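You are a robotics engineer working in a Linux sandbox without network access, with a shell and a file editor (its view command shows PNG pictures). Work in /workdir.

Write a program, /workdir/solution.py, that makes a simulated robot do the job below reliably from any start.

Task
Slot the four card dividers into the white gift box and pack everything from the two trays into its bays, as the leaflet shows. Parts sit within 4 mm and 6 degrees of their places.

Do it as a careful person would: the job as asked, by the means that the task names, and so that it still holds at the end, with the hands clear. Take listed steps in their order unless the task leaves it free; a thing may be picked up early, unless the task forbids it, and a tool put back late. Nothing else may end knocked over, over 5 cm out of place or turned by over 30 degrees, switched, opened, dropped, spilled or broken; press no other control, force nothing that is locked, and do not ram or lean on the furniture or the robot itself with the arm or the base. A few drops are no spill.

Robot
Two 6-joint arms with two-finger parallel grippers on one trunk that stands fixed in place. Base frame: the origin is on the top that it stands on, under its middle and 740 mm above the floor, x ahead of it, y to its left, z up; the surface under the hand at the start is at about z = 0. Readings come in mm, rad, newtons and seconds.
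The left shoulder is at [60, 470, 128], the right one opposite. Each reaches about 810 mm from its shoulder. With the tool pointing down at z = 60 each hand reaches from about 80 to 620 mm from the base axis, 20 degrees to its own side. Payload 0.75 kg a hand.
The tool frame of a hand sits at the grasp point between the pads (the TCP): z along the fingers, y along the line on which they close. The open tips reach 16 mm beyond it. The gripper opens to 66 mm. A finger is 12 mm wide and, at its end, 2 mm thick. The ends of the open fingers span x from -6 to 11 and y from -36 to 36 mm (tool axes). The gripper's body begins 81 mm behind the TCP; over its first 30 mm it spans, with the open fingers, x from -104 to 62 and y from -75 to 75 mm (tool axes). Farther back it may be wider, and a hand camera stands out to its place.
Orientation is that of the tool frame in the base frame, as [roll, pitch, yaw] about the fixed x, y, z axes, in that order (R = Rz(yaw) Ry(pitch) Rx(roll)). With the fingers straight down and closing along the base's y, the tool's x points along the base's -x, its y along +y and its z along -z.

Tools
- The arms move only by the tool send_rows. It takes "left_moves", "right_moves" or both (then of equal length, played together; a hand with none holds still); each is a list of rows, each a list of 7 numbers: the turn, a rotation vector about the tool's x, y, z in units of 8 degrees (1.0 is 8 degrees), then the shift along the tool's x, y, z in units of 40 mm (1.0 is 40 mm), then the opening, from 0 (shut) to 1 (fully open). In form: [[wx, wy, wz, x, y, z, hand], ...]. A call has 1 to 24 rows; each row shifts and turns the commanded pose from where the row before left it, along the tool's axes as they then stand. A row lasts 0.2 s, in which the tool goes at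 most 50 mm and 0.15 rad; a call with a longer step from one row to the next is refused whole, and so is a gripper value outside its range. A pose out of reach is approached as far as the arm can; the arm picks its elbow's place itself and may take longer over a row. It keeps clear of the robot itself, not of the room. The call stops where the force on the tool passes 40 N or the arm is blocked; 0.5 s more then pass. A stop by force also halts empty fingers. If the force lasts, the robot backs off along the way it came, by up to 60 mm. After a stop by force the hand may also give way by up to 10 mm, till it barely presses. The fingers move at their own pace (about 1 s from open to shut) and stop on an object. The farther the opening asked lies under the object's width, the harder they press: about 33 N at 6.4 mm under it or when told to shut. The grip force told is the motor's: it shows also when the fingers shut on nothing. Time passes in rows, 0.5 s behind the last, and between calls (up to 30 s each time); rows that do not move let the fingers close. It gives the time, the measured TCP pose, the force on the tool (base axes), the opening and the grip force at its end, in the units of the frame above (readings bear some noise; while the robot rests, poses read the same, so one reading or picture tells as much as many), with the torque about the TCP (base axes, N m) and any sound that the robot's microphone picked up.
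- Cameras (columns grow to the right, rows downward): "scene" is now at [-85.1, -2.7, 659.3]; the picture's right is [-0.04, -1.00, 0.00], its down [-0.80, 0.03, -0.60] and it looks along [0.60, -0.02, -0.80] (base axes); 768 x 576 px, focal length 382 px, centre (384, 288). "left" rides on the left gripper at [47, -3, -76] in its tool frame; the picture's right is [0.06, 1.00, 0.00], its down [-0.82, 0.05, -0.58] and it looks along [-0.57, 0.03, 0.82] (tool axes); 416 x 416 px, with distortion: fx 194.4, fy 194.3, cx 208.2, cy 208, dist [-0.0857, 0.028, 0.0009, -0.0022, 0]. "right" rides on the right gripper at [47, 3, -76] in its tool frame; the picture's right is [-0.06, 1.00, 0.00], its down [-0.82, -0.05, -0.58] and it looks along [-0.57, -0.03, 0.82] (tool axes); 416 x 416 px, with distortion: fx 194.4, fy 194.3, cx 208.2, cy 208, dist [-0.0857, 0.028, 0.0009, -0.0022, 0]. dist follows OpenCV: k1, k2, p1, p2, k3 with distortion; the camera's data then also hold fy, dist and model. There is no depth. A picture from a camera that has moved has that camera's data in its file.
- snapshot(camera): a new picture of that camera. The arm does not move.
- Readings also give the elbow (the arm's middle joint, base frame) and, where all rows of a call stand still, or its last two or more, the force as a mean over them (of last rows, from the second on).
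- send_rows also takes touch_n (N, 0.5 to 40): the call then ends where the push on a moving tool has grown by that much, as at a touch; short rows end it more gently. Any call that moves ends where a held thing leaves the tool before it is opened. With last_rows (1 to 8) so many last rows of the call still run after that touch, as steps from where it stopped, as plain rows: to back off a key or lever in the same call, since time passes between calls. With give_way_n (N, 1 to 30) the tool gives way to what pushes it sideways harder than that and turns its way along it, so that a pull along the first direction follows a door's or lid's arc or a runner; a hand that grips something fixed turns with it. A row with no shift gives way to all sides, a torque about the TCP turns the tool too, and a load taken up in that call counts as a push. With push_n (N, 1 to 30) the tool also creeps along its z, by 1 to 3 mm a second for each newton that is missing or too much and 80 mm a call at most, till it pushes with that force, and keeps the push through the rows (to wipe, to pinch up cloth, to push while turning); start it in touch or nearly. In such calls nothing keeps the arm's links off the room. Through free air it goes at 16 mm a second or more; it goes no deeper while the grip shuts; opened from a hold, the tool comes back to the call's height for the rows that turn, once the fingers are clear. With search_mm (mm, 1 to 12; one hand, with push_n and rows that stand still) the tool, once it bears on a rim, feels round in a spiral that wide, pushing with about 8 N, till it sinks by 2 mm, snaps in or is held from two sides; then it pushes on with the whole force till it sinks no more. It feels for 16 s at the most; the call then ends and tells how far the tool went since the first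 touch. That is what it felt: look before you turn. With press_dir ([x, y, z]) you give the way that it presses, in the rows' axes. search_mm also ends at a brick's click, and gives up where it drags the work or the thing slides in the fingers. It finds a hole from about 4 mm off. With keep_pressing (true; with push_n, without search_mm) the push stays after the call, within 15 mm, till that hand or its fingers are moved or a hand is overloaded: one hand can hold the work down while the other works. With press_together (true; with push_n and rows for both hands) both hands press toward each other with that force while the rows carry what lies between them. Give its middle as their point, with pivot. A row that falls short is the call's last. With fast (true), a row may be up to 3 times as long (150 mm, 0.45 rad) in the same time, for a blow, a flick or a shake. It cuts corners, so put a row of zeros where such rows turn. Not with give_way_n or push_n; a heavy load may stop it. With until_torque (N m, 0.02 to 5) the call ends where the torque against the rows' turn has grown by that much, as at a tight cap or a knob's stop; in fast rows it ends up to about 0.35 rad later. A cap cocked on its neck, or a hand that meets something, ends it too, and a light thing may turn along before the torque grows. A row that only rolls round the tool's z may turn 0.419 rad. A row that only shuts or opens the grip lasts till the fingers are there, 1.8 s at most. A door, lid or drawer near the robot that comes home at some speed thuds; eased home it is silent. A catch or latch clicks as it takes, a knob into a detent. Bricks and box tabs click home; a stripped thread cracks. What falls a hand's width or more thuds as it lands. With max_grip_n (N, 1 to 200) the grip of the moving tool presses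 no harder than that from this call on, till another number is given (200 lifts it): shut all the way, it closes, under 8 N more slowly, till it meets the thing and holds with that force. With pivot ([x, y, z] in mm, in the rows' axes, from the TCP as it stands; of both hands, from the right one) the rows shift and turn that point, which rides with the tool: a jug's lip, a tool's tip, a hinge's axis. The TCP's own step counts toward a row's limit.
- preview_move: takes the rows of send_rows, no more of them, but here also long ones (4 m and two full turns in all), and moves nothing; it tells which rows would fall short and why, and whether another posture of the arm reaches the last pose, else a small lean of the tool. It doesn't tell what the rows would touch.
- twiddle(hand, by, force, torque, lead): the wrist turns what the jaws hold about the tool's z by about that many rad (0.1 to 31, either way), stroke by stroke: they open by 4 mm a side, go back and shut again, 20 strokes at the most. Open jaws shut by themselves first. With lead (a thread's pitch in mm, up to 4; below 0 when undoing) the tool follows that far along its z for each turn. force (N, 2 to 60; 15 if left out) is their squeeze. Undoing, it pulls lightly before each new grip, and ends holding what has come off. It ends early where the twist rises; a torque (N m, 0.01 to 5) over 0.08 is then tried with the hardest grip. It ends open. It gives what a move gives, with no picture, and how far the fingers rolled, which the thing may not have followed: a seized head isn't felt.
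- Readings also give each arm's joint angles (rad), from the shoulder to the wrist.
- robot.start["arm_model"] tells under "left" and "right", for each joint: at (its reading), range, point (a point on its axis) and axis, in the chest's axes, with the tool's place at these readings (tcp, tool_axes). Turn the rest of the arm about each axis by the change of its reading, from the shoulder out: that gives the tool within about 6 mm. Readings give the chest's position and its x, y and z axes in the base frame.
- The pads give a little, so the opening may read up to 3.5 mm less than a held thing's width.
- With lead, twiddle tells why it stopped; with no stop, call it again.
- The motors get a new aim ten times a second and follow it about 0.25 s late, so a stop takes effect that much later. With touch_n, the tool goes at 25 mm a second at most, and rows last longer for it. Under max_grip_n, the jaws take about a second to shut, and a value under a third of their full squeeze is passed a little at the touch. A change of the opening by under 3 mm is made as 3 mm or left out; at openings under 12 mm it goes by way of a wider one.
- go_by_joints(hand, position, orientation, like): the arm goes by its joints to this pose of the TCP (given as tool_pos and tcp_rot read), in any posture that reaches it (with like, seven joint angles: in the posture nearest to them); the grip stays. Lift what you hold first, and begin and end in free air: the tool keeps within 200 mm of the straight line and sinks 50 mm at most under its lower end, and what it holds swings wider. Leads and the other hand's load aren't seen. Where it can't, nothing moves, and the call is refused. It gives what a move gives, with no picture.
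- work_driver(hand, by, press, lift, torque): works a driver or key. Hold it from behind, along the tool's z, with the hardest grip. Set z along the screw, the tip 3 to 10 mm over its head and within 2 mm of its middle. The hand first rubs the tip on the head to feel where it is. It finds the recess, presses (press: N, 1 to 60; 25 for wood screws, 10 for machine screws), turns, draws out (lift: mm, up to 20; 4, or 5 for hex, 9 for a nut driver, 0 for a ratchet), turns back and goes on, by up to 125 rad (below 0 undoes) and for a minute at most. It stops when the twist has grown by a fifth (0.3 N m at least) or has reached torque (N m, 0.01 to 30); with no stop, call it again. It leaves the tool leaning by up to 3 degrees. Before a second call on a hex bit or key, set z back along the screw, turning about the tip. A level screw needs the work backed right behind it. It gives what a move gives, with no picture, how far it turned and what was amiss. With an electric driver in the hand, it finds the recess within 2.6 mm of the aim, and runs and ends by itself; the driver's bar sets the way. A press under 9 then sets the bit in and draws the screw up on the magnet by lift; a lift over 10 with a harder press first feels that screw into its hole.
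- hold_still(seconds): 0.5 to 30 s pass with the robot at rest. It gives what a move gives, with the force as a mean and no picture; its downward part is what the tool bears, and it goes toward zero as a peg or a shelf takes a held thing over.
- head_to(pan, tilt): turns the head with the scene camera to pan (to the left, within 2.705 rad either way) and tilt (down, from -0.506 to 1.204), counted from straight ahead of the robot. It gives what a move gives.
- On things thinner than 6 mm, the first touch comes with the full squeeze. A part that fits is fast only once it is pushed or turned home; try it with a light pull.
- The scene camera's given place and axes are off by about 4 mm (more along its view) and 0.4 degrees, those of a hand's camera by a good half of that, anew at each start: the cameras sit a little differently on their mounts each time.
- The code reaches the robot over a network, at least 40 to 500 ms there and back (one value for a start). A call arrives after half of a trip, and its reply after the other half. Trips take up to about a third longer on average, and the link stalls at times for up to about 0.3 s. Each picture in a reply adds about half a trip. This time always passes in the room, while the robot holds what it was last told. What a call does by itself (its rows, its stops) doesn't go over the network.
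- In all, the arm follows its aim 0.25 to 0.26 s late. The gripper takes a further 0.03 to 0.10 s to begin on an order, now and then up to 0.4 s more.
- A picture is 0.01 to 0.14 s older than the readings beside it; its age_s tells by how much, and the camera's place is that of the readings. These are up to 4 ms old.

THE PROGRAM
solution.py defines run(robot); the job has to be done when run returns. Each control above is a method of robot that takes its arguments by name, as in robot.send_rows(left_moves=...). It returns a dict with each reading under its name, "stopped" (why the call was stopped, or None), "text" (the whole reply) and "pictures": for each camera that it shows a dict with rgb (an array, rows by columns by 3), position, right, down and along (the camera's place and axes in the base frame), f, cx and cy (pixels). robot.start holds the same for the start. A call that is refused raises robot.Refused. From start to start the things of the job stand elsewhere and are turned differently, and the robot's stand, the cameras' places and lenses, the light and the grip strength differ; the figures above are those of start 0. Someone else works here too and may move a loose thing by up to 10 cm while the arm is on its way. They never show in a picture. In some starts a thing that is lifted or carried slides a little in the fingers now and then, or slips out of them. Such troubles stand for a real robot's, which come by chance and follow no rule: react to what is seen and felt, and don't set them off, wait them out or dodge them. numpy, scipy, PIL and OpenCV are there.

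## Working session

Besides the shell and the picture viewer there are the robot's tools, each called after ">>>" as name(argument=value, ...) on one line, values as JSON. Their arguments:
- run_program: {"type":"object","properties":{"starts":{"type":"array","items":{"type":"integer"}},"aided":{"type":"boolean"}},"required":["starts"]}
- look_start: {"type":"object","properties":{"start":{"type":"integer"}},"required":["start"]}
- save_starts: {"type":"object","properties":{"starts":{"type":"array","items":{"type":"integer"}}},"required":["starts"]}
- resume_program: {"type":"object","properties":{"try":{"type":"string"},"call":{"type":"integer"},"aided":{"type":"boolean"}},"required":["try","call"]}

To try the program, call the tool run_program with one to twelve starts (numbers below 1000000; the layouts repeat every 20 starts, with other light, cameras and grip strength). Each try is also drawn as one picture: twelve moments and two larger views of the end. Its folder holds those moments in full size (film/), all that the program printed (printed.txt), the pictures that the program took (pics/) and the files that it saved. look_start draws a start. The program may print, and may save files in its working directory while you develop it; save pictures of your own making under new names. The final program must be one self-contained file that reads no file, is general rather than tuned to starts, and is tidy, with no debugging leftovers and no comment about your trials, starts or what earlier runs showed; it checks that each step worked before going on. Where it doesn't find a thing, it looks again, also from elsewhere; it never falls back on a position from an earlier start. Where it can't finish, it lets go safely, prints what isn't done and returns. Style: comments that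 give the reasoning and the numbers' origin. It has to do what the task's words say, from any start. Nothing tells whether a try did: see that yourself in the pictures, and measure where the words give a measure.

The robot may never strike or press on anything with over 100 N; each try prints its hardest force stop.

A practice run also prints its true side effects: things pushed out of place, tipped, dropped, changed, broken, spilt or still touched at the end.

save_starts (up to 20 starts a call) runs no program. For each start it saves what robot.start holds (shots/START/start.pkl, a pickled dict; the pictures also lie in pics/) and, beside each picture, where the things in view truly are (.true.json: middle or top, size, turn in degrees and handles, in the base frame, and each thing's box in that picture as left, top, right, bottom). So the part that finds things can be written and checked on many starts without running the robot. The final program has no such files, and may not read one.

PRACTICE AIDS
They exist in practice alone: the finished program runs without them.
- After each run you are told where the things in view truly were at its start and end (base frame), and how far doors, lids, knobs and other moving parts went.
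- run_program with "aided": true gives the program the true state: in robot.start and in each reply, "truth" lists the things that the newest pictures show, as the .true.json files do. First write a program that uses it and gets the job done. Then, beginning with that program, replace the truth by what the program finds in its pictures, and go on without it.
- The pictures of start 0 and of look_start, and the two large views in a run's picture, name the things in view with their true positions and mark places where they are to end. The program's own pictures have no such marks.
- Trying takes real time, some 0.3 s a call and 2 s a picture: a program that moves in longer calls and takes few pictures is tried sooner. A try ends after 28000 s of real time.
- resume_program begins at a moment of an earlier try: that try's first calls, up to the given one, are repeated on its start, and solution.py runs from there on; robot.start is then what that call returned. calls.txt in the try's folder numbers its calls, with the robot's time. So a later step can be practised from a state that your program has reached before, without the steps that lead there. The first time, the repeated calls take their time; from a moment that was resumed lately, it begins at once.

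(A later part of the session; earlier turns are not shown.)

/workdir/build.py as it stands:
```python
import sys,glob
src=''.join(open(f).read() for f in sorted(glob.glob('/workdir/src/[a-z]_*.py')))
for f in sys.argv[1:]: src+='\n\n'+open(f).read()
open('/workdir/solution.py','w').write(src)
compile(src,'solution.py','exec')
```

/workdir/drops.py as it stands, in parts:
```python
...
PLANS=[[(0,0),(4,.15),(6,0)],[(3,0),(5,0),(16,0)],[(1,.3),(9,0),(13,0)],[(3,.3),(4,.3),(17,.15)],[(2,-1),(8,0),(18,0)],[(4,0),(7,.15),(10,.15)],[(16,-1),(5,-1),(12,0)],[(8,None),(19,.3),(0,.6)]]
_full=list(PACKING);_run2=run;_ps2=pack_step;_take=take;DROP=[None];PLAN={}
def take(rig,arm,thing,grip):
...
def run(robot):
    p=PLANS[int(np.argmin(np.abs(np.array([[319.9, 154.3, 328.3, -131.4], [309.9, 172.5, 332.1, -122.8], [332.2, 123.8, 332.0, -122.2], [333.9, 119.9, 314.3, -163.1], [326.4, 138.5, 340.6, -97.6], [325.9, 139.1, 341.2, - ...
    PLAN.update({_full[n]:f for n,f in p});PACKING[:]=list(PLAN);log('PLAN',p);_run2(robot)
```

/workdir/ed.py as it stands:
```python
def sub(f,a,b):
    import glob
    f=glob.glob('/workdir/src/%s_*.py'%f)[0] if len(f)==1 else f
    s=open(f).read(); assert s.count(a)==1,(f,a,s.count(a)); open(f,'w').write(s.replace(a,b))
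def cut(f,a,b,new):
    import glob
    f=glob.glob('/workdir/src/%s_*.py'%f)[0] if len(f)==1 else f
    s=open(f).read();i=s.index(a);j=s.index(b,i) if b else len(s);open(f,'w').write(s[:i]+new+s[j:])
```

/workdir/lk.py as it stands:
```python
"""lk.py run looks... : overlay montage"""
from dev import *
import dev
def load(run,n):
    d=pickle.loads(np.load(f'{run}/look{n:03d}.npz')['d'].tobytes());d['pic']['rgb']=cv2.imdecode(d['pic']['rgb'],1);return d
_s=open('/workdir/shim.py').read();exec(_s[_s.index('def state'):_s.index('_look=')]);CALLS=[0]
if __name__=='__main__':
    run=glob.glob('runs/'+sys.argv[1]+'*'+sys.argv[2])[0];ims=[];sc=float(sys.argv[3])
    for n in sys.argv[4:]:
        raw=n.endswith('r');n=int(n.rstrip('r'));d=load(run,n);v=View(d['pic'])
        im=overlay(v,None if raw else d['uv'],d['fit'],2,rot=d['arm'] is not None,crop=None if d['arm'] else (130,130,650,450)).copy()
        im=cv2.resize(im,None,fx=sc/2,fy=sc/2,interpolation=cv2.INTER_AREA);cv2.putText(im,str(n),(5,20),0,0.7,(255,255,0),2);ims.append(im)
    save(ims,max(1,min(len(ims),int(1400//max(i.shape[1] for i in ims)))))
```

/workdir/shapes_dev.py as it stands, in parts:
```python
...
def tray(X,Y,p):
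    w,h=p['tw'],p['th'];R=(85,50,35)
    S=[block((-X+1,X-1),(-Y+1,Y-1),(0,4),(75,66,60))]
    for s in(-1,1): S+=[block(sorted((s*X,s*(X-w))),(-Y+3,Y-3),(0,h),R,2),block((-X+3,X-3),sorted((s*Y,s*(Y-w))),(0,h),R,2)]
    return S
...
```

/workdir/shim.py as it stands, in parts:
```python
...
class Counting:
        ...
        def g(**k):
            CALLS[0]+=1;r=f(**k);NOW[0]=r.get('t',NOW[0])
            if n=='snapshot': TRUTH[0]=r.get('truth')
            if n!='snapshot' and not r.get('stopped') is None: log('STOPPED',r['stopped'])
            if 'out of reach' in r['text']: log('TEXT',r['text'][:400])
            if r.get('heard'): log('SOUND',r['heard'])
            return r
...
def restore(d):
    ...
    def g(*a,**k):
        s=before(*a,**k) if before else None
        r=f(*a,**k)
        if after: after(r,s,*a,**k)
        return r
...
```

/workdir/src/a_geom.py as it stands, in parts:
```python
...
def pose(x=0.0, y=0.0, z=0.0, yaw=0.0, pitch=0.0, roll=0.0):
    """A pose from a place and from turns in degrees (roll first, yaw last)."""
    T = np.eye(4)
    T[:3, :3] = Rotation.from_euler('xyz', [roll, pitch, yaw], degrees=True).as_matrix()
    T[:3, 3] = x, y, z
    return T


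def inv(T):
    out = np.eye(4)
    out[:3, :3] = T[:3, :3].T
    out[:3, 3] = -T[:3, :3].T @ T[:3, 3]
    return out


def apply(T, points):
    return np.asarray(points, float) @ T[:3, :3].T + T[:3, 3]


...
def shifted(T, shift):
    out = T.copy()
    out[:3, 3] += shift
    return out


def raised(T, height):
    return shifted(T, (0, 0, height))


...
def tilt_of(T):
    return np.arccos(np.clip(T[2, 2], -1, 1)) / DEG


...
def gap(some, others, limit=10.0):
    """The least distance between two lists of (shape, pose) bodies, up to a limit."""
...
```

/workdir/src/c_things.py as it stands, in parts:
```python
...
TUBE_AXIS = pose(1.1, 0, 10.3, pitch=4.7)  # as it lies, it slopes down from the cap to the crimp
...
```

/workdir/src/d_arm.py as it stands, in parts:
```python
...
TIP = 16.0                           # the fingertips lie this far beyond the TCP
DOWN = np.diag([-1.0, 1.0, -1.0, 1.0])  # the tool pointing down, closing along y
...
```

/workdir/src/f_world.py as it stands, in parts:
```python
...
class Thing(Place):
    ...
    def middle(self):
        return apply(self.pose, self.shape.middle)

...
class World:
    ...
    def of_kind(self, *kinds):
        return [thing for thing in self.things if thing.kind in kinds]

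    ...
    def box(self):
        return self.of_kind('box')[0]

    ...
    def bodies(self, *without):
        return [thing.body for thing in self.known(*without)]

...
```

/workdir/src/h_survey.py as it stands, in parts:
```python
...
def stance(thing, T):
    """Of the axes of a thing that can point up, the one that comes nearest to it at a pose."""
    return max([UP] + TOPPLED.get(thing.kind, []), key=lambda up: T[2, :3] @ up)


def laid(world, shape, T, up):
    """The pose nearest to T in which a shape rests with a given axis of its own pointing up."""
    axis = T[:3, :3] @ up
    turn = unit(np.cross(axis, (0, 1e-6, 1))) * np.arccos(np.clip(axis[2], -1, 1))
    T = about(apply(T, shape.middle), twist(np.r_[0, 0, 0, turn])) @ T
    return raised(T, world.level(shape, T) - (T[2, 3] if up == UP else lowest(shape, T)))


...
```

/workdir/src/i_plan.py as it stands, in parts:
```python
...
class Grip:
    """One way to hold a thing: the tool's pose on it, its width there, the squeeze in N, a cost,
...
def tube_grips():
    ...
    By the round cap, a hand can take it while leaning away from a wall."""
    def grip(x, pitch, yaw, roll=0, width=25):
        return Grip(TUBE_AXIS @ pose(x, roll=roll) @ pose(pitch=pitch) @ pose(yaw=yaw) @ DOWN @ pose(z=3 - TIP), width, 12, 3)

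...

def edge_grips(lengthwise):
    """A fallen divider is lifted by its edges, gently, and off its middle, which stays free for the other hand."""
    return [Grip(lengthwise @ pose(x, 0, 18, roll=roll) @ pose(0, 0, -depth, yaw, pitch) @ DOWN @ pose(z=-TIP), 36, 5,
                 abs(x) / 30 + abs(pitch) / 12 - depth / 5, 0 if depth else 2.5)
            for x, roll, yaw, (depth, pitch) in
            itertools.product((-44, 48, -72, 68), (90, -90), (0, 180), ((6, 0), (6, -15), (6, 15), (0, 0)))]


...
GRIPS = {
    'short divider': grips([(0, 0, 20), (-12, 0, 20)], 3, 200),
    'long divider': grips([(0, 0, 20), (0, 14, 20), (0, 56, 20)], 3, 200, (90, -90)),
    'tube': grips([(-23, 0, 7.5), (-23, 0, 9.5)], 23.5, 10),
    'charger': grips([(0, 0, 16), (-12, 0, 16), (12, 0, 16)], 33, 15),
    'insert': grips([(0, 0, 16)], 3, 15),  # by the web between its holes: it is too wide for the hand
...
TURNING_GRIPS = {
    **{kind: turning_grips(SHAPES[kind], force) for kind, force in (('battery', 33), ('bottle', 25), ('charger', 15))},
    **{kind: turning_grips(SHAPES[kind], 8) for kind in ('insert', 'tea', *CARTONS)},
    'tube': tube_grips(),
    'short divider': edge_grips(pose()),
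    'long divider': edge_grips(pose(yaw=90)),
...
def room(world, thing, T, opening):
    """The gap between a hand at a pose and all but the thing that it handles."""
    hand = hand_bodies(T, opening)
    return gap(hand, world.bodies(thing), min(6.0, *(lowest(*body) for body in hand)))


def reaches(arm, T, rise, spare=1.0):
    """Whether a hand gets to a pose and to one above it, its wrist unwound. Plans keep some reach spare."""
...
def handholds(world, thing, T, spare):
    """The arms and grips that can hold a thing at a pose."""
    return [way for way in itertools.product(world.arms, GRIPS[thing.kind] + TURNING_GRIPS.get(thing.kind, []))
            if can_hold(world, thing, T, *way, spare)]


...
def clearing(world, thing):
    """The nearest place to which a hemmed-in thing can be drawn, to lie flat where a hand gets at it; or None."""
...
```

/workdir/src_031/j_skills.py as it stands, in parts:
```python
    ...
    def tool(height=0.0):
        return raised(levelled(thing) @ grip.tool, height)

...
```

```bash
cd /workdir && export OMP_NUM_THREADS=1 OPENBLAS_NUM_THREADS=1 && cat > t90.py <<'EOF'
from lk import *
import re
w=restore(load('runs/031_start20',69)['before']);t=max(w.of_kind('tube'),key=lambda t:t.middle[1]);B=w.box.pose
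G=GRIPS['tube']+TURNING_GRIPS['tube'];tray=min(w.of_kind('tray'),key=lambda t:t.pose[1,3])
print(apply(inv(B)@tray.pose,[(140,140,0),(-140,140,0)]))
for dx,dy in [(0,0),(0,-3),(0,-5),(0,-8),(0,-10),(0,-15),(15,-8),(-30,-5),(-60,0),(-100,0),(-130,0)]:
    T=shifted(t.pose,B[:3,:3]@(dx,dy,0));f=laid(w,t.shape,T,stance(t,T));print(dx,dy,'play %.1f %.1f'%(gap([(t.shape,raised(T,2))],w.bodies(t),0),gap([(t.shape,raised(f,2))],w.bodies(t),0)),[len(handholds(w,t,f,s)) for s in(0,4,10)],
     [round(room(w,t,f@g.tool,31),1) for g in G[-26:-2] if tilt_of(f@g.tool@DOWN)<60 and reaches(w.arms[1],f@g.tool,90)])
EOF
python3 t90.py
```

```text
[[  69.22 -187.47   -0.4 ]
 [-206.43 -138.28   -0.47]]
0 0 play 0.0 0.0 [0, 0, 0] [np.float64(-2.4), np.float64(-3.1), np.float64(-1.9), np.float64(-5.9), np.float64(-5.9), np.float64(-1.2)]
0 -3 play 0.0 0.0 [0, 0, 0] [np.float64(-3.3), np.float64(-1.2), np.float64(-2.8), np.float64(-3.3), np.float64(-6.1), np.float64(-0.8)]
0 -5 play 0.0 0.0 [0, 0, 0] [np.float64(-4.2), np.float64(0.2), np.float64(-3.3), np.float64(-1.4), np.float64(-6.1), np.float64(-0.4)]
0 -8 play 0.0 0.0 [0, 0, 0] [np.float64(-4.8), np.float64(-1.9), np.float64(-4.2), np.float64(-2.3), np.float64(-5.9), np.float64(-2.2)]
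0 -10 play 0.0 0.0 [0, 0, 0] [np.float64(-5.8), np.float64(-2.7), np.float64(-4.9), np.float64(-3.0), np.float64(-6.2), np.float64(-3.0)]
0 -15 play -1.1 -1.1 [0, 0, 0] [np.float64(-7.4), np.float64(-3.4), np.float64(-6.3), np.float64(-3.4), np.float64(-7.8), np.float64(-3.3)]
15 -8 play 0.0 0.0 [0, 0, 0] [np.float64(-4.9), np.float64(-0.0), np.float64(-4.9), np.float64(-1.0), np.float64(-4.5), np.float64(-0.6)]
-30 -5 play 0.0 0.0 [0, 0, 0] [np.float64(-1.2), np.float64(-3.1), np.float64(-11.0), np.float64(-3.3), np.float64(-2.9), np.float64(-3.3)]
-60 0 play 0.0 0.0 [0, 0, 0] [np.float64(-11.2), np.float64(-3.3), np.float64(-11.0), np.float64(-3.2), np.float64(-6.8), np.float64(-3.4)]
-100 0 play -3.0 -3.8 [2, 2, 1] [np.float64(1.6), np.float64(-1.7), np.float64(2.2), np.float64(-2.7), np.float64(-8.6), np.float64(-2.4)]
-130 0 play -5.9 -6.8 [2, 2, 0] [np.float64(3.3), np.float64(-4.7), np.float64(2.2), np.float64(-4.5), np.float64(-1.3), np.float64(-5.3)]
```

```bash
cd /workdir && export OMP_NUM_THREADS=1 OPENBLAS_NUM_THREADS=1 && python3 - <<'EOF'
from ed import *
cut('i',"    def grip(x, pitch, yaw, roll=0, width=25):","def edge_grips",'''    def grip(x, depth, width, pitch, yaw, roll=0):
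        return Grip(TUBE_AXIS @ pose(x, roll=roll) @ pose(pitch=pitch) @ pose(yaw=yaw) @ DOWN @ pose(z=depth - TIP), width, 12, 3)

    return ([grip(-18, 3, 25, *angles) for angles in itertools.product(range(-230, 51, 5), (0, 180))]
            + [grip(-46, 0, 25, *angles) for angles in itertools.product((0, -15, 15), (0, 180), (22, -22, 158, -158))]
            + [grip(47, 3, 5, 90, yaw) for yaw in (90, -90)])


''')
sub('t90.py',"for dx,dy in [(0,0),","c=clearing(w,t);print(c and c.pose[:3,3]-t.pose[:3,3])\nfor dx,dy in []and[(0,0),")
cut('drops.py','PLANS=','_full=','')
cut('drops.py','    p=PLANS[','    PLAN.update',"""    r=np.random.default_rng(int(abs(robot.start['left_tool_pos'][0]*1e4+robot.start['right_tool_pos'][1]*10))+SEED)
    ns=sorted(r.choice([0,3,4,5,6,8,9,10,12,13,16,18],4,False,p=np.array([2,2,1.5,1.5,2,1,1,1,1,1,3,2])/19));ns=sorted(set(ns)|({8} if 18 in ns else set()))
    p=[(int(n),float(r.choice([0,.15,.3,.45,.6,.75]))) for n in ns]
""")
sub('drops.py',"_full=list","SEED=1;_full=list")
EOF
python3 t90.py; python3 build.py shim.py; rm -rf src_031; cp -r src src_032
```

```text
[[  69.22 -187.47   -0.4 ]
 [-206.43 -138.28   -0.47]]
None
```

>>> run_program(starts=[40,41,42,43,44,45,46,47,48,49,50,51], aided=true)

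```text
start 40: the program ran to its end; ended at 2329 s after 1384 calls; force stops 0; side effects: none; picture: runs/032_start40/film.png
truly, at the start (base frame, mm): white gift box middle [377.0, -21.0, 31.0], turned -78.0 degrees; short divider middle [442.0, 290.0, 22.0], turned -90.0 degrees; short divider middle [410.0, 290.0, 22.0], turned -90.0 degrees; short divider middle [378.0, 291.0, 22.0], turned -90.0 degrees; long divider middle [475.0, 290.0, 22.0], turned -90.0 degrees; bottle insert middle [259.0, 204.0, 19.0], turned -90.0 degrees; gift bottle middle [255.0, -384.0, 46.0], turned -87.0 degrees; gift bottle middle [258.0, -444.0, 46.0], turned -87.0 degrees; spare battery middle [287.0, 399.0, 36.0], turned -90.0 degrees; travel charger middle [322.0, 283.0, 16.0], turned -90.0 degrees; cream gift tube middle [418.0, -223.0, 18.0], turned -87.0 degrees; spare battery middle [286.0, 341.0, 36.0], turned -90.0 degrees; travel charger middle [258.0, 284.0, 16.0], turned -90.0 degrees; cream gift tube middle [422.0, -287.0, 18.0], turned -87.0 degrees; coiled cable middle [325.0, 203.0, 13.0], turned 0.0 degrees; tea carton middle [329.0, -411.0, 19.0], turned 3.0 degrees
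truly, at the end (base frame, mm): white gift box middle [373.0, -20.0, 31.0], turned -76.0 degrees; short divider middle [354.0, 59.0, 22.0], turned 14.0 degrees; short divider middle [365.0, 14.0, 22.0], turned 14.0 degrees; short divider middle [386.0, -76.0, 22.0], turned 14.0 degrees; long divider middle [346.0, -26.0, 22.0], turned -76.0 degrees; bottle insert middle [334.0, -125.0, 19.0], turned -77.0 degrees; gift bottle middle [338.0, -140.0, 46.0], turned -77.0 degrees; gift bottle middle [330.0, -110.0, 46.0], turned -77.0 degrees; spare battery middle [423.0, -86.0, 36.0], turned -77.0 degrees; travel charger middle [289.0, 68.0, 16.0], turned -78.0 degrees; cream gift tube middle [379.0, 88.0, 18.0], turned -76.0 degrees; spare battery middle [430.0, -118.0, 36.0], turned -77.0 degrees; travel charger middle [299.0, 22.0, 16.0], turned -76.0 degrees; cream gift tube middle [389.0, 43.0, 18.0], turned -76.0 degrees; coiled cable middle [312.0, -25.0, 13.0], turned -73.0 degrees; tea carton middle [321.0, -64.0, 19.0], turned -77.0 degrees

start 41: the program ran to its end; ended at 2830 s after 1580 calls; force stops 0; side effects: none; picture: runs/032_start41/film.png
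truly, at the start (base frame, mm): white gift box middle [342.0, -49.0, 31.0], turned -92.0 degrees; short divider middle [439.0, 248.0, 22.0], turned -91.0 degrees; short divider middle [407.0, 248.0, 22.0], turned -91.0 degrees; short divider middle [375.0, 249.0, 22.0], turned -91.0 degrees; long divider middle [471.0, 247.0, 22.0], turned -91.0 degrees; bottle insert middle [255.0, 164.0, 19.0], turned -91.0 degrees; gift bottle middle [251.0, -383.0, 46.0], turned -92.0 degrees; gift bottle middle [250.0, -443.0, 46.0], turned -92.0 degrees; spare battery middle [285.0, 359.0, 36.0], turned -91.0 degrees; travel charger middle [318.0, 242.0, 16.0], turned -91.0 degrees; cream gift tube middle [426.0, -235.0, 18.0], turned -92.0 degrees; spare battery middle [284.0, 301.0, 36.0], turned -91.0 degrees; travel charger middle [254.0, 244.0, 16.0], turned -91.0 degrees; cream gift tube middle [425.0, -299.0, 18.0], turned -92.0 degrees; coiled cable middle [321.0, 162.0, 13.0], turned -1.0 degrees; tea carton middle [323.0, -415.0, 19.0], turned -2.0 degrees
truly, at the end (base frame, mm): white gift box middle [341.0, -47.0, 31.0], turned -92.0 degrees; short divider middle [343.0, 34.0, 22.0], turned -2.0 degrees; short divider middle [342.0, -12.0, 22.0], turned -2.0 degrees; short divider middle [340.0, -104.0, 22.0], turned -2.0 degrees; long divider middle [314.0, -46.0, 22.0], turned -91.0 degrees; bottle insert middle [278.0, -138.0, 19.0], turned -94.0 degrees; gift bottle middle [277.0, -153.0, 46.0], turned -92.0 degrees; gift bottle middle [280.0, -122.0, 46.0], turned -92.0 degrees; spare battery middle [372.0, -125.0, 36.0], turned -91.0 degrees; travel charger middle [285.0, 60.0, 16.0], turned -90.0 degrees; cream gift tube middle [376.0, 56.0, 18.0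], turned -91.0 degrees; spare battery middle [372.0, -156.0, 36.0], turned -91.0 degrees; travel charger middle [282.0, 12.0, 16.0], turned -91.0 degrees; cream gift tube middle [374.0, 10.0, 18.0], turned -91.0 degrees; coiled cable middle [281.0, -35.0, 13.0], turned -84.0 degrees; tea carton middle [279.0, -75.0, 19.0], turned -92.0 degrees
The cable does not seem to sit exactly in its place.

start 42: the program ran to its end; ended at 2576 s after 1481 calls; force stops 0; side effects: none; picture: runs/032_start42/film.png
truly, at the start (base frame, mm): white gift box middle [323.0, -42.0, 31.0], turned -90.0 degrees; short divider middle [433.0, 265.0, 22.0], turned -87.0 degrees; short divider middle [401.0, 263.0, 22.0], turned -87.0 degrees; short divider middle [369.0, 261.0, 22.0], turned -87.0 degrees; long divider middle [465.0, 266.0, 22.0], turned -87.0 degrees; bottle insert middle [255.0, 168.0, 19.0], turned -87.0 degrees; gift bottle middle [252.0, -422.0, 46.0], turned -91.0 degrees; gift bottle middle [251.0, -482.0, 46.0], turned -91.0 degrees; spare battery middle [272.0, 365.0, 36.0], turned -87.0 degrees; travel charger middle [313.0, 251.0, 16.0], turned -87.0 degrees; cream gift tube middle [425.0, -272.0, 18.0], turned -91.0 degrees; spare battery middle [275.0, 307.0, 36.0], turned -87.0 degrees; travel charger middle [249.0, 248.0, 16.0], turned -87.0 degrees; cream gift tube middle [424.0, -336.0, 18.0], turned -91.0 degrees; coiled cable middle [321.0, 171.0, 13.0], turned 3.0 degrees; tea carton middle [323.0, -453.0, 19.0], turned -1.0 degrees
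truly, at the end (base frame, mm): white gift box middle [317.0, -37.0, 31.0], turned -91.0 degrees; short divider middle [318.0, 44.0, 22.0], turned -1.0 degrees; short divider middle [317.0, -2.0, 22.0], turned -1.0 degrees; short divider middle [315.0, -93.0, 22.0], turned -1.0 degrees; long divider middle [289.0, -36.0, 22.0], turned -91.0 degrees; bottle insert middle [255.0, -128.0, 19.0], turned -92.0 degrees; gift bottle middle [254.0, -143.0, 46.0], turned -91.0 degrees; gift bottle middle [256.0, -112.0, 46.0], turned -91.0 degrees; spare battery middle [349.0, -114.0, 36.0], turned -91.0 degrees; travel charger middle [258.0, 70.0, 16.0], turned -90.0 degrees; cream gift tube middle [349.0, 67.0, 18.0], turned -89.0 degrees; spare battery middle [347.0, -146.0, 36.0], turned -91.0 degrees; travel charger middle [257.0, 23.0, 16.0], turned -91.0 degrees; cream gift tube middle [349.0, 21.0, 18.0], turned -90.0 degrees; coiled cable middle [257.0, -26.0, 13.0], turned -92.0 degrees; tea carton middle [255.0, -66.0, 19.0], turned -91.0 degrees

start 43: the program ran to its end; ended at 2410 s after 1400 calls; force stops 0; side effects: none; picture: runs/032_start43/film.png
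truly, at the start (base frame, mm): white gift box middle [339.0, -73.0, 31.0], turned -95.0 degrees; short divider middle [437.0, 267.0, 22.0], turned -92.0 degrees; short divider middle [405.0, 268.0, 22.0], turned -92.0 degrees; short divider middle [373.0, 269.0, 22.0], turned -92.0 degrees; long divider middle [470.0, 266.0, 22.0], turned -92.0 degrees; bottle insert middle [252.0, 185.0, 19.0], turned -92.0 degrees; gift bottle middle [254.0, -425.0, 46.0], turned -91.0 degrees; gift bottle middle [254.0, -485.0, 46.0], turned -91.0 degrees; spare battery middle [284.0, 380.0, 36.0], turned -92.0 degrees; travel charger middle [317.0, 263.0, 16.0], turned -92.0 degrees; cream gift tube middle [427.0, -274.0, 18.0], turned -91.0 degrees; spare battery middle [283.0, 322.0, 36.0], turned -92.0 degrees; travel charger middle [253.0, 265.0, 16.0], turned -92.0 degrees; cream gift tube middle [426.0, -338.0, 18.0], turned -91.0 degrees; coiled cable middle [318.0, 183.0, 13.0], turned -2.0 degrees; tea carton middle [326.0, -455.0, 19.0], turned -1.0 degrees
truly, at the end (base frame, mm): white gift box middle [337.0, -69.0, 31.0], turned -95.0 degrees; short divider middle [343.0, 12.0, 22.0], turned -5.0 degrees; short divider middle [340.0, -34.0, 22.0], turned -5.0 degrees; short divider middle [332.0, -126.0, 22.0], turned -5.0 degrees; long divider middle [310.0, -67.0, 22.0], turned -94.0 degrees; bottle insert middle [270.0, -156.0, 19.0], turned -95.0 degrees; gift bottle middle [269.0, -172.0, 46.0], turned -94.0 degrees; gift bottle middle [271.0, -140.0, 46.0], turned -95.0 degrees; spare battery middle [365.0, -148.0, 36.0], turned -94.0 degrees; travel charger middle [285.0, 39.0, 16.0], turned -93.0 degrees; cream gift tube middle [377.0, 33.0, 18.0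], turned -95.0 degrees; spare battery middle [361.0, -180.0, 36.0], turned -94.0 degrees; travel charger middle [282.0, -8.0, 16.0], turned -94.0 degrees; cream gift tube middle [373.0, -13.0, 18.0], turned -95.0 degrees; coiled cable middle [277.0, -55.0, 13.0], turned -95.0 degrees; tea carton middle [274.0, -95.0, 19.0], turned -94.0 degrees

start 44: the program ran to its end; ended at 2595 s after 1492 calls; force stops 0; side effects: none; picture: runs/032_start44/film.png
truly, at the start (base frame, mm): white gift box middle [364.0, -41.0, 31.0], turned -95.0 degrees; short divider middle [440.0, 265.0, 22.0], turned -90.0 degrees; short divider middle [408.0, 265.0, 22.0], turned -90.0 degrees; short divider middle [376.0, 265.0, 22.0], turned -90.0 degrees; long divider middle [473.0, 265.0, 22.0], turned -90.0 degrees; bottle insert middle [258.0, 177.0, 19.0], turned -90.0 degrees; gift bottle middle [260.0, -390.0, 46.0], turned -90.0 degrees; gift bottle middle [260.0, -450.0, 46.0], turned -90.0 degrees; spare battery middle [284.0, 373.0, 36.0], turned -90.0 degrees; travel charger middle [320.0, 257.0, 16.0], turned -90.0 degrees; cream gift tube middle [431.0, -237.0, 18.0], turned -90.0 degrees; spare battery middle [284.0, 315.0, 36.0], turned -90.0 degrees; travel charger middle [256.0, 257.0, 16.0], turned -90.0 degrees; cream gift tube middle [431.0, -301.0, 18.0], turned -90.0 degrees; coiled cable middle [324.0, 177.0, 13.0], turned 0.0 degrees; tea carton middle [332.0, -420.0, 19.0], turned 0.0 degrees
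truly, at the end (base frame, mm): white gift box middle [361.0, -32.0, 31.0], turned -94.0 degrees; short divider middle [366.0, 48.0, 22.0], turned -4.0 degrees; short divider middle [363.0, 2.0, 22.0], turned -4.0 degrees; short divider middle [357.0, -89.0, 22.0], turned -4.0 degrees; long divider middle [333.0, -30.0, 22.0], turned -94.0 degrees; bottle insert middle [295.0, -120.0, 19.0], turned -95.0 degrees; gift bottle middle [294.0, -136.0, 46.0], turned -94.0 degrees; gift bottle middle [296.0, -104.0, 46.0], turned -94.0 degrees; spare battery middle [389.0, -112.0, 36.0], turned -93.0 degrees; travel charger middle [308.0, 76.0, 16.0], turned -94.0 degrees; cream gift tube middle [398.0, 70.0, 18.0], turned -92.0 degrees; spare battery middle [386.0, -143.0, 36.0], turned -94.0 degrees; travel charger middle [304.0, 28.0, 16.0], turned -94.0 degrees; cream gift tube middle [395.0, 22.0, 18.0], turned -94.0 degrees; coiled cable middle [302.0, -18.0, 13.0], turned -94.0 degrees; tea carton middle [299.0, -59.0, 19.0], turned -94.0 degrees

start 45: the program ran to its end; ended at 2771 s after 1421 calls; force stops 0; side effects: gb battery0 is still touched; picture: runs/032_start45/film.png
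truly, at the start (base frame, mm): white gift box middle [335.0, -43.0, 31.0], turned -89.0 degrees; short divider middle [438.0, 262.0, 22.0], turned -91.0 degrees; short divider middle [406.0, 263.0, 22.0], turned -91.0 degrees; short divider middle [374.0, 263.0, 22.0], turned -91.0 degrees; long divider middle [471.0, 262.0, 22.0], turned -91.0 degrees; bottle insert middle [255.0, 177.0, 19.0], turned -91.0 degrees; gift bottle middle [250.0, -381.0, 46.0], turned -93.0 degrees; gift bottle middle [246.0, -441.0, 46.0], turned -93.0 degrees; spare battery middle [284.0, 372.0, 36.0], turned -91.0 degrees; travel charger middle [318.0, 256.0, 16.0], turned -91.0 degrees; cream gift tube middle [429.0, -239.0, 18.0], turned -93.0 degrees; spare battery middle [283.0, 314.0, 36.0], turned -91.0 degrees; travel charger middle [254.0, 257.0, 16.0], turned -91.0 degrees; cream gift tube middle [425.0, -303.0, 18.0], turned -93.0 degrees; coiled cable middle [321.0, 176.0, 13.0], turned -1.0 degrees; tea carton middle [320.0, -416.0, 19.0], turned -3.0 degrees
truly, at the end (base frame, mm): white gift box middle [334.0, -42.0, 31.0], turned -90.0 degrees; short divider middle [333.0, 39.0, 22.0], turned 0.0 degrees; short divider middle [333.0, -8.0, 22.0], turned 0.0 degrees; short divider middle [334.0, -100.0, 22.0], turned 0.0 degrees; long divider middle [306.0, -42.0, 22.0], turned -90.0 degrees; bottle insert middle [274.0, -136.0, 19.0], turned -90.0 degrees; gift bottle middle [250.0, -381.0, 46.0], turned -93.0 degrees; gift bottle middle [246.0, -441.0, 46.0], turned -93.0 degrees; spare battery middle [289.0, 495.0, 218.0], turned 128.0 degrees; travel charger middle [273.0, 62.0, 16.0], turned -91.0 degrees; cream gift tube middle [364.0, 61.0, 18.0],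 turned -88.0 degrees; spare battery middle [368.0, -151.0, 36.0], turned -90.0 degrees; travel charger middle [273.0, 15.0, 16.0], turned -90.0 degrees; cream gift tube middle [363.0, 16.0, 18.0], turned -90.0 degrees; coiled cable middle [273.0, -33.0, 13.0], turned -89.0 degrees; tea carton middle [272.0, -76.0, 19.0], turned -90.0 degrees
Stopped: the battery cannot be found. Not packed: battery, bottle, bottle.

start 46: the program ran to its end; ended at 2340 s after 1400 calls; force stops 0; side effects: none; picture: runs/032_start46/film.png
truly, at the start (base frame, mm): white gift box middle [326.0, -45.0, 31.0], turned -93.0 degrees; short divider middle [439.0, 249.0, 22.0], turned -90.0 degrees; short divider middle [407.0, 249.0, 22.0], turned -90.0 degrees; short divider middle [375.0, 250.0, 22.0], turned -90.0 degrees; long divider middle [472.0, 249.0, 22.0], turned -90.0 degrees; bottle insert middle [256.0, 163.0, 19.0], turned -90.0 degrees; gift bottle middle [245.0, -389.0, 46.0], turned -95.0 degrees; gift bottle middle [240.0, -449.0, 46.0], turned -95.0 degrees; spare battery middle [284.0, 358.0, 36.0], turned -90.0 degrees; travel charger middle [319.0, 242.0, 16.0], turned -90.0 degrees; cream gift tube middle [428.0, -252.0, 18.0], turned -95.0 degrees; spare battery middle [283.0, 300.0, 36.0], turned -90.0 degrees; travel charger middle [255.0, 243.0, 16.0], turned -90.0 degrees; cream gift tube middle [423.0, -315.0, 18.0], turned -95.0 degrees; coiled cable middle [322.0, 162.0, 13.0], turned 0.0 degrees; tea carton middle [314.0, -425.0, 19.0], turned -5.0 degrees
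truly, at the end (base frame, mm): white gift box middle [324.0, -49.0, 31.0], turned -92.0 degrees; short divider middle [328.0, 32.0, 22.0], turned -2.0 degrees; short divider middle [326.0, -14.0, 22.0], turned -2.0 degrees; short divider middle [322.0, -106.0, 22.0], turned -3.0 degrees; long divider middle [297.0, -48.0, 22.0], turned -92.0 degrees; bottle insert middle [261.0, -139.0, 19.0], turned -93.0 degrees; gift bottle middle [261.0, -155.0, 46.0], turned -92.0 degrees; gift bottle middle [262.0, -124.0, 46.0], turned -92.0 degrees; spare battery middle [353.0, -127.0, 36.0], turned -93.0 degrees; travel charger middle [267.0, 57.0, 16.0], turned -91.0 degrees; cream gift tube middle [360.0, 54.0, 18.0], turned -92.0 degrees; spare battery middle [354.0, -158.0, 36.0], turned -92.0 degrees; travel charger middle [265.0, 12.0, 16.0], turned -92.0 degrees; cream gift tube middle [359.0, 8.0, 18.0], turned -92.0 degrees; coiled cable middle [265.0, -38.0, 13.0], turned -92.0 degrees; tea carton middle [262.0, -79.0, 19.0], turned -92.0 degrees

start 47: the program ran to its end; ended at 2682 s after 1441 calls; force stops 0; side effects: none; picture: runs/032_start47/film.png
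truly, at the start (base frame, mm): white gift box middle [340.0, -36.0, 31.0], turned -85.0 degrees; short divider middle [436.0, 261.0, 22.0], turned -89.0 degrees; short divider middle [404.0, 261.0, 22.0], turned -89.0 degrees; short divider middle [372.0, 260.0, 22.0], turned -89.0 degrees; long divider middle [468.0, 262.0, 22.0], turned -89.0 degrees; bottle insert middle [255.0, 170.0, 19.0], turned -89.0 degrees; gift bottle middle [250.0, -387.0, 46.0], turned -89.0 degrees; gift bottle middle [251.0, -447.0, 46.0], turned -89.0 degrees; spare battery middle [278.0, 367.0, 36.0], turned -89.0 degrees; travel charger middle [316.0, 251.0, 16.0], turned -89.0 degrees; cream gift tube middle [419.0, -233.0, 18.0], turned -89.0 degrees; spare battery middle [279.0, 309.0, 36.0], turned -89.0 degrees; travel charger middle [252.0, 250.0, 16.0], turned -89.0 degrees; cream gift tube middle [420.0, -297.0, 18.0], turned -89.0 degrees; coiled cable middle [321.0, 171.0, 13.0], turned 1.0 degrees; tea carton middle [322.0, -417.0, 19.0], turned 1.0 degrees
truly, at the end (base frame, mm): white gift box middle [339.0, -32.0, 31.0], turned -84.0 degrees; short divider middle [331.0, 48.0, 22.0], turned 6.0 degrees; short divider middle [335.0, 2.0, 22.0], turned 6.0 degrees; short divider middle [344.0, -89.0, 22.0], turned 5.0 degrees; long divider middle [312.0, -35.0, 22.0], turned -84.0 degrees; bottle insert middle [288.0, -130.0, 19.0], turned -85.0 degrees; gift bottle middle [289.0, -146.0, 46.0], turned -84.0 degrees; gift bottle middle [287.0, -115.0, 46.0], turned -85.0 degrees; spare battery middle [378.0, -105.0, 36.0], turned -85.0 degrees; travel charger middle [268.0, 66.0, 16.0], turned -83.0 degrees; cream gift tube middle [359.0, 74.0, 18.0], turned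 -83.0 degrees; spare battery middle [383.0, -137.0, 36.0], turned -84.0 degrees; travel charger middle [273.0, 19.0, 16.0], turned -84.0 degrees; cream gift tube middle [365.0, 28.0, 18.0], turned -84.0 degrees; coiled cable middle [278.0, -28.0, 13.0], turned -83.0 degrees; tea carton middle [280.0, -69.0, 19.0], turned -85.0 degrees

start 48: the program ran to its end; ended at 2593 s after 1482 calls; force stops 0; side effects: none; picture: runs/032_start48/film.png
truly, at the start (base frame, mm): white gift box middle [321.0, -40.0, 31.0], turned -90.0 degrees; short divider middle [440.0, 265.0, 22.0], turned -90.0 degrees; short divider middle [408.0, 265.0, 22.0], turned -90.0 degrees; short divider middle [376.0, 265.0, 22.0], turned -90.0 degrees; long divider middle [473.0, 265.0, 22.0], turned -90.0 degrees; bottle insert middle [258.0, 177.0, 19.0], turned -90.0 degrees; gift bottle middle [251.0, -391.0, 46.0], turned -91.0 degrees; gift bottle middle [250.0, -451.0, 46.0], turned -91.0 degrees; spare battery middle [284.0, 373.0, 36.0], turned -90.0 degrees; travel charger middle [320.0, 257.0, 16.0], turned -90.0 degrees; cream gift tube middle [424.0, -241.0, 18.0], turned -91.0 degrees; spare battery middle [284.0, 315.0, 36.0], turned -90.0 degrees; travel charger middle [256.0, 257.0, 16.0], turned -90.0 degrees; cream gift tube middle [423.0, -305.0, 18.0], turned -91.0 degrees; coiled cable middle [324.0, 177.0, 13.0], turned 0.0 degrees; tea carton middle [323.0, -422.0, 19.0], turned -1.0 degrees
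truly, at the end (base frame, mm): white gift box middle [320.0, -32.0, 31.0], turned -91.0 degrees; short divider middle [321.0, 49.0, 22.0], turned -1.0 degrees; short divider middle [320.0, 3.0, 22.0], turned -1.0 degrees; short divider middle [318.0, -89.0, 22.0], turned -1.0 degrees; long divider middle [292.0, -32.0, 22.0], turned -91.0 degrees; bottle insert middle [258.0, -123.0, 19.0], turned -93.0 degrees; gift bottle middle [256.0, -139.0, 46.0], turned -91.0 degrees; gift bottle middle [259.0, -108.0, 46.0], turned -91.0 degrees; spare battery middle [351.0, -110.0, 36.0], turned -91.0 degrees; travel charger middle [263.0, 73.0, 16.0], turned -89.0 degrees; cream gift tube middle [353.0, 72.0, 18.0], turned -90.0 degrees; spare battery middle [350.0, -141.0, 36.0], turned -91.0 degrees; travel charger middle [260.0, 27.0, 16.0], turned -92.0 degrees; cream gift tube middle [351.0, 25.0, 18.0], turned -91.0 degrees; coiled cable middle [260.0, -21.0, 13.0], turned -90.0 degrees; tea carton middle [258.0, -63.0, 19.0], turned -91.0 degrees

start 49: the program ran to its end; ended at 628 s after 369 calls; force stops 0; side effects: gb cross is still touched; picture: runs/032_start49/film.png
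truly, at the start (base frame, mm): white gift box middle [335.0, -40.0, 31.0], turned -90.0 degrees; short divider middle [431.0, 250.0, 22.0], turned -90.0 degrees; short divider middle [399.0, 250.0, 22.0], turned -90.0 degrees; short divider middle [367.0, 250.0, 22.0], turned -90.0 degrees; long divider middle [464.0, 250.0, 22.0], turned -90.0 degrees; bottle insert middle [250.0, 161.0, 19.0], turned -90.0 degrees; gift bottle middle [243.0, -373.0, 46.0], turned -93.0 degrees; gift bottle middle [240.0, -432.0, 46.0], turned -93.0 degrees; spare battery middle [275.0, 357.0, 36.0], turned -90.0 degrees; travel charger middle [311.0, 241.0, 16.0], turned -90.0 degrees; cream gift tube middle [421.0, -229.0, 18.0], turned -93.0 degrees; spare battery middle [275.0, 299.0, 36.0], turned -90.0 degrees; travel charger middle [247.0, 241.0, 16.0], turned -90.0 degrees; cream gift tube middle [418.0, -292.0, 18.0], turned -93.0 degrees; coiled cable middle [316.0, 161.0, 13.0], turned 0.0 degrees; tea carton middle [313.0, -406.0, 19.0], turned -3.0 degrees
truly, at the end (base frame, mm): white gift box middle [330.0, -39.0, 31.0], turned -90.0 degrees; short divider middle [330.0, 41.0, 22.0], turned 0.0 degrees; short divider middle [330.0, -5.0, 22.0], turned 0.0 degrees; short divider middle [330.0, -96.0, 22.0], turned 0.0 degrees; long divider middle [304.0, 505.0, 226.0], turned -179.0 degrees; bottle insert middle [250.0, 161.0, 19.0], turned -90.0 degrees; gift bottle middle [243.0, -373.0, 46.0], turned -93.0 degrees; gift bottle middle [240.0, -432.0, 46.0], turned -93.0 degrees; spare battery middle [275.0, 357.0, 36.0], turned -90.0 degrees; travel charger middle [312.0, 241.0, 16.0], turned -90.0 degrees; cream gift tube middle [421.0, -229.0, 18.0],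 turned -93.0 degrees; spare battery middle [275.0, 299.0, 36.0], turned -90.0 degrees; travel charger middle [248.0, 241.0, 16.0], turned -90.0 degrees; cream gift tube middle [418.0, -292.0, 18.0], turned -93.0 degrees; coiled cable middle [316.0, 161.0, 13.0], turned 0.0 degrees; tea carton middle [313.0, -406.0, 19.0], turned -3.0 degrees
Stopped: there is no room to put the long divider down. Not packed: long divider, tube, tube, charger, charger, insert, dental kit, cotton buds, comb, cable, tea, towel, towel, battery, battery, bottle, bottle.
The hands could not be taken away: the left arm cannot reach [125.  91. 154.].

start 50: the program ran to its end; ended at 2059 s after 1305 calls; force stops 0; side effects: none; picture: runs/032_start50/film.png
truly, at the start (base frame, mm): white gift box middle [323.0, -10.0, 31.0], turned -93.0 degrees; short divider middle [440.0, 284.0, 22.0], turned -89.0 degrees; short divider middle [408.0, 283.0, 22.0], turned -89.0 degrees; short divider middle [376.0, 283.0, 22.0], turned -89.0 degrees; long divider middle [472.0, 284.0, 22.0], turned -89.0 degrees; bottle insert middle [259.0, 194.0, 19.0], turned -89.0 degrees; gift bottle middle [247.0, -376.0, 46.0], turned -93.0 degrees; gift bottle middle [243.0, -436.0, 46.0], turned -93.0 degrees; spare battery middle [283.0, 390.0, 36.0], turned -89.0 degrees; travel charger middle [320.0, 274.0, 16.0], turned -89.0 degrees; cream gift tube middle [427.0, -234.0, 18.0], turned -93.0 degrees; spare battery middle [283.0, 332.0, 36.0], turned -89.0 degrees; travel charger middle [256.0, 274.0, 16.0], turned -89.0 degrees; cream gift tube middle [423.0, -298.0, 18.0], turned -93.0 degrees; coiled cable middle [325.0, 194.0, 13.0], turned 1.0 degrees; tea carton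 middle [317.0, -411.0, 19.0], turned -3.0 degrees
truly, at the end (base frame, mm): white gift box middle [323.0, -5.0, 31.0], turned -93.0 degrees; short divider middle [327.0, 76.0, 22.0], turned -3.0 degrees; short divider middle [325.0, 29.0, 22.0], turned -3.0 degrees; short divider middle [321.0, -62.0, 22.0], turned -3.0 degrees; long divider middle [296.0, -3.0, 22.0], turned -93.0 degrees; bottle insert middle [260.0, -94.0, 19.0], turned -94.0 degrees; gift bottle middle [258.0, -109.0, 46.0], turned -93.0 degrees; gift bottle middle [261.0, -77.0, 46.0], turned -93.0 degrees; spare battery middle [353.0, -84.0, 36.0], turned -93.0 degrees; travel charger middle [268.0, 103.0, 16.0], turned -93.0 degrees; cream gift tube middle [360.0, 97.0, 18.0], turned -93.0 degrees; spare battery middle [351.0, -115.0, 36.0], turned -93.0 degrees; travel charger middle [266.0, 56.0, 16.0], turned -93.0 degrees; cream gift tube middle [357.0, 51.0, 18.0], turned -92.0 degrees; coiled cable middle [264.0, 6.0, 13.0], turned -92.0 degrees; tea carton middle [261.0, -34.0, 19.0], turned -93.0 degrees

start 51: the program ran to its end; ended at 2316 s after 1391 calls; force stops 0; side effects: none; picture: runs/032_start51/film.png
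truly, at the start (base frame, mm): white gift box middle [318.0, -70.0, 31.0], turned -93.0 degrees; short divider middle [440.0, 265.0, 22.0], turned -90.0 degrees; short divider middle [408.0, 265.0, 22.0], turned -90.0 degrees; short divider middle [376.0, 265.0, 22.0], turned -90.0 degrees; long divider middle [473.0, 265.0, 22.0], turned -90.0 degrees; bottle insert middle [258.0, 177.0, 19.0], turned -90.0 degrees; gift bottle middle [249.0, -418.0, 46.0], turned -90.0 degrees; gift bottle middle [249.0, -478.0, 46.0], turned -90.0 degrees; spare battery middle [284.0, 373.0, 36.0], turned -90.0 degrees; travel charger middle [320.0, 257.0, 16.0], turned -90.0 degrees; cream gift tube middle [418.0, -264.0, 18.0], turned -90.0 degrees; spare battery middle [284.0, 315.0, 36.0], turned -90.0 degrees; travel charger middle [256.0, 257.0, 16.0], turned -90.0 degrees; cream gift tube middle [419.0, -328.0, 18.0], turned -90.0 degrees; coiled cable middle [324.0, 177.0, 13.0], turned 0.0 degrees; tea carton middle [321.0, -448.0, 19.0], turned 0.0 degrees
truly, at the end (base frame, mm): white gift box middle [314.0, -69.0, 31.0], turned -91.0 degrees; short divider middle [316.0, 11.0, 22.0], turned -1.0 degrees; short divider middle [315.0, -35.0, 22.0], turned -1.0 degrees; short divider middle [312.0, -126.0, 22.0], turned -2.0 degrees; long divider middle [286.0, -69.0, 22.0], turned -91.0 degrees; bottle insert middle [251.0, -159.0, 19.0], turned -92.0 degrees; gift bottle middle [250.0, -176.0, 46.0], turned -92.0 degrees; gift bottle middle [252.0, -143.0, 46.0], turned -91.0 degrees; spare battery middle [346.0, -147.0, 36.0], turned -92.0 degrees; travel charger middle [255.0, 37.0, 16.0], turned -92.0 degrees; cream gift tube middle [348.0, 34.0, 18.0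], turned -91.0 degrees; spare battery middle [344.0, -179.0, 36.0], turned -91.0 degrees; travel charger middle [254.0, -10.0, 16.0], turned -92.0 degrees; cream gift tube middle [345.0, -12.0, 18.0], turned -93.0 degrees; coiled cable middle [254.0, -59.0, 13.0], turned -92.0 degrees; tea carton middle [251.0, -101.0, 19.0], turned -91.0 degrees
```

```bash
cd /workdir && export OMP_NUM_THREADS=1 OPENBLAS_NUM_THREADS=1 && python3 ev.py 032 2>&1 | cut -c1-220; for s in 41 45 49; do echo "--- $s"; grep -E "TROUBLE|RECOV|STOPPED|route .* None" runs/032_start$s/log.txt | sed -E 's/ +/ /g' | cut -c1-130 | awk '{k=$3 $4 $5 $6 $7; if (c[k]++<3) print}' | head -20; done; for s in 40 42 43 44 46 47 48 50 51; do echo "$s: $(grep TROUBLE runs/032_start$s/log.txt | sed -E 's/ [0-9]+s\] TROUBLE the//' | cut -c1-50 | tr '\n' ';')"; done
```

```text
032_start40 worst 3.2 bot(-1.8,-1.2) chg(-1.6,0.1) tube(-2.6,-1.2) tube(-3.2,-0.2)! cab(0.2,-0.9 4°) tea(0.0,1.6)
032_start41 worst 2.7 bot(2.0,-0.2) chg(1.6,0.4) tube(-1.3,-0.9) tube(-1.9,0.1) cab(0.4,0.2 8°) tea(-0.4,2.7)
032_start42 worst 3.4 bot(-0.1,1.5) tube(-3.3,-0.3)! tube(-2.4,0.8) tea(-0.7,2.3)
032_start43 worst 1.9 chg(1.4,-1.1) tube(-1.5,0.7) tea(-0.1,1.9)
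032_start44 worst 3.3 bat(-0.1,-1.8) chg(-0.1,-1.7) tube(-3.0,-0.7)! tube(-2.9,-1.7)! tea(0.7,1.5)
032_start45 worst 263.2 bot(-24.7,-229.9 -3°)!! bot(-24.7,-262.1 -3°)!! bat(0.3,-32.9)!! tube(-2.8,-2.0)! tube(-4.0,0.1)! tea(-1.4,-1.2)
032_start46 worst 2.0 bot(2.0,0.3) bot(1.8,-0.9) cab(1.4,-1.4)
032_start47 worst 3.7 bot(1.3,-1.3) tube(-3.5,-1.2)! tube(-1.8,-0.5) tea(-1.4,1.1)
032_start48 worst 3.6 bot(1.5,-0.8) chg(1.3,-1.2) tube(-2.7,-0.2) tube(-3.6,-0.1)!
032_start49 worst 544.1 ld(2.6,544.1 -89°)!! ins(-18.8,292.8)!! bot(-26.9,-225.1 -3°)!! bot(-26.9,-257.3 -3°)!! bat(-87.6,446.3)!! bat(-87.6,414.3)!! chg(-20.7,175.3)!! chg(-20.7,222.4)!! tube(57.4,-295.1 -3°)!! tube(57.
032_start50 worst 2.8 ins(2.1,0.7) bot(0.8,1.8) bot(2.3,1.7) tube(-1.2,-1.2) tube(-2.0,-0.2) cab(1.3,-1.8)
032_start51 worst 4.1 chg(-1.7,-0.9) tube(-2.6,-0.8) tube(-4.1,0.2)!! cab(0.5,-2.0) tea(-1.2,-1.5)
--- 41
--- 45
[386 688s] TROUBLE the tube is not where it should be
[396 713s] RECOVERED tube 4 s [111.3 -56.8 13.9] yaw 4 tilt 0 TRUE [-221.1 -13.1 13.9] yaw 3 tilt 2 est [-221.3 -13.1 13.8]
[1103 1984s] STOPPED stopped in row 4 (right hand): the held thing left the tool; the commanded pose is now the measured one
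[1103 1984s] TROUBLE the right arm was stopped: stopped in row 4 (right hand): the held thing left the tool; the commanded pose is
[1115 2007s] RECOVERED towel 4 s [ 282.5 -306.7 13.1] yaw -4 tilt 0 
[1262 2266s] STOPPED stopped in row 5 (left hand): the held thing left the tool; the commanded pose is now the measured one
[1262 2266s] TROUBLE the left arm was stopped: stopped in row 5 (left hand): the held thing left the tool; the commanded pose is n
[1274 2287s] RECOVERED battery 51 s [292.6 425.9 22.5] yaw -1 tilt 104 TRUE [-40.4 464.1 22.1] yaw -1 tilt 106 est [-39.3 466.7 22
[1283 2333s] TROUBLE the fingers met something above the battery
[1296 2358s] TROUBLE the fingers met something above the battery
[1309 2383s] TROUBLE the fingers met something above the battery
[1357 2477s] TROUBLE the battery is not where it should be
[1367 2496s] TROUBLE the battery cannot be found
[1377 2544s] TROUBLE the battery cannot be found
[1387 2592s] TROUBLE the battery cannot be found
--- 49
[326 573s] TROUBLE the left arm cannot reach [308. -45. 101.]
[331 585s] TROUBLE there is no room for the long divider
[331 585s] TROUBLE there is no room for the long divider
[331 585s] TROUBLE there is no room for the long divider
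[369 628s] TROUBLE the left arm cannot reach [125. 91. 154.]
40: 
42: [493 left arm was stopped: stopped in row 5 (left ;[625 insert is not where it should be;
43: 
44: 
46: [384 tube is not where it should be;
47: 
48: [1081 towel has moved;
50: 
51: 
```

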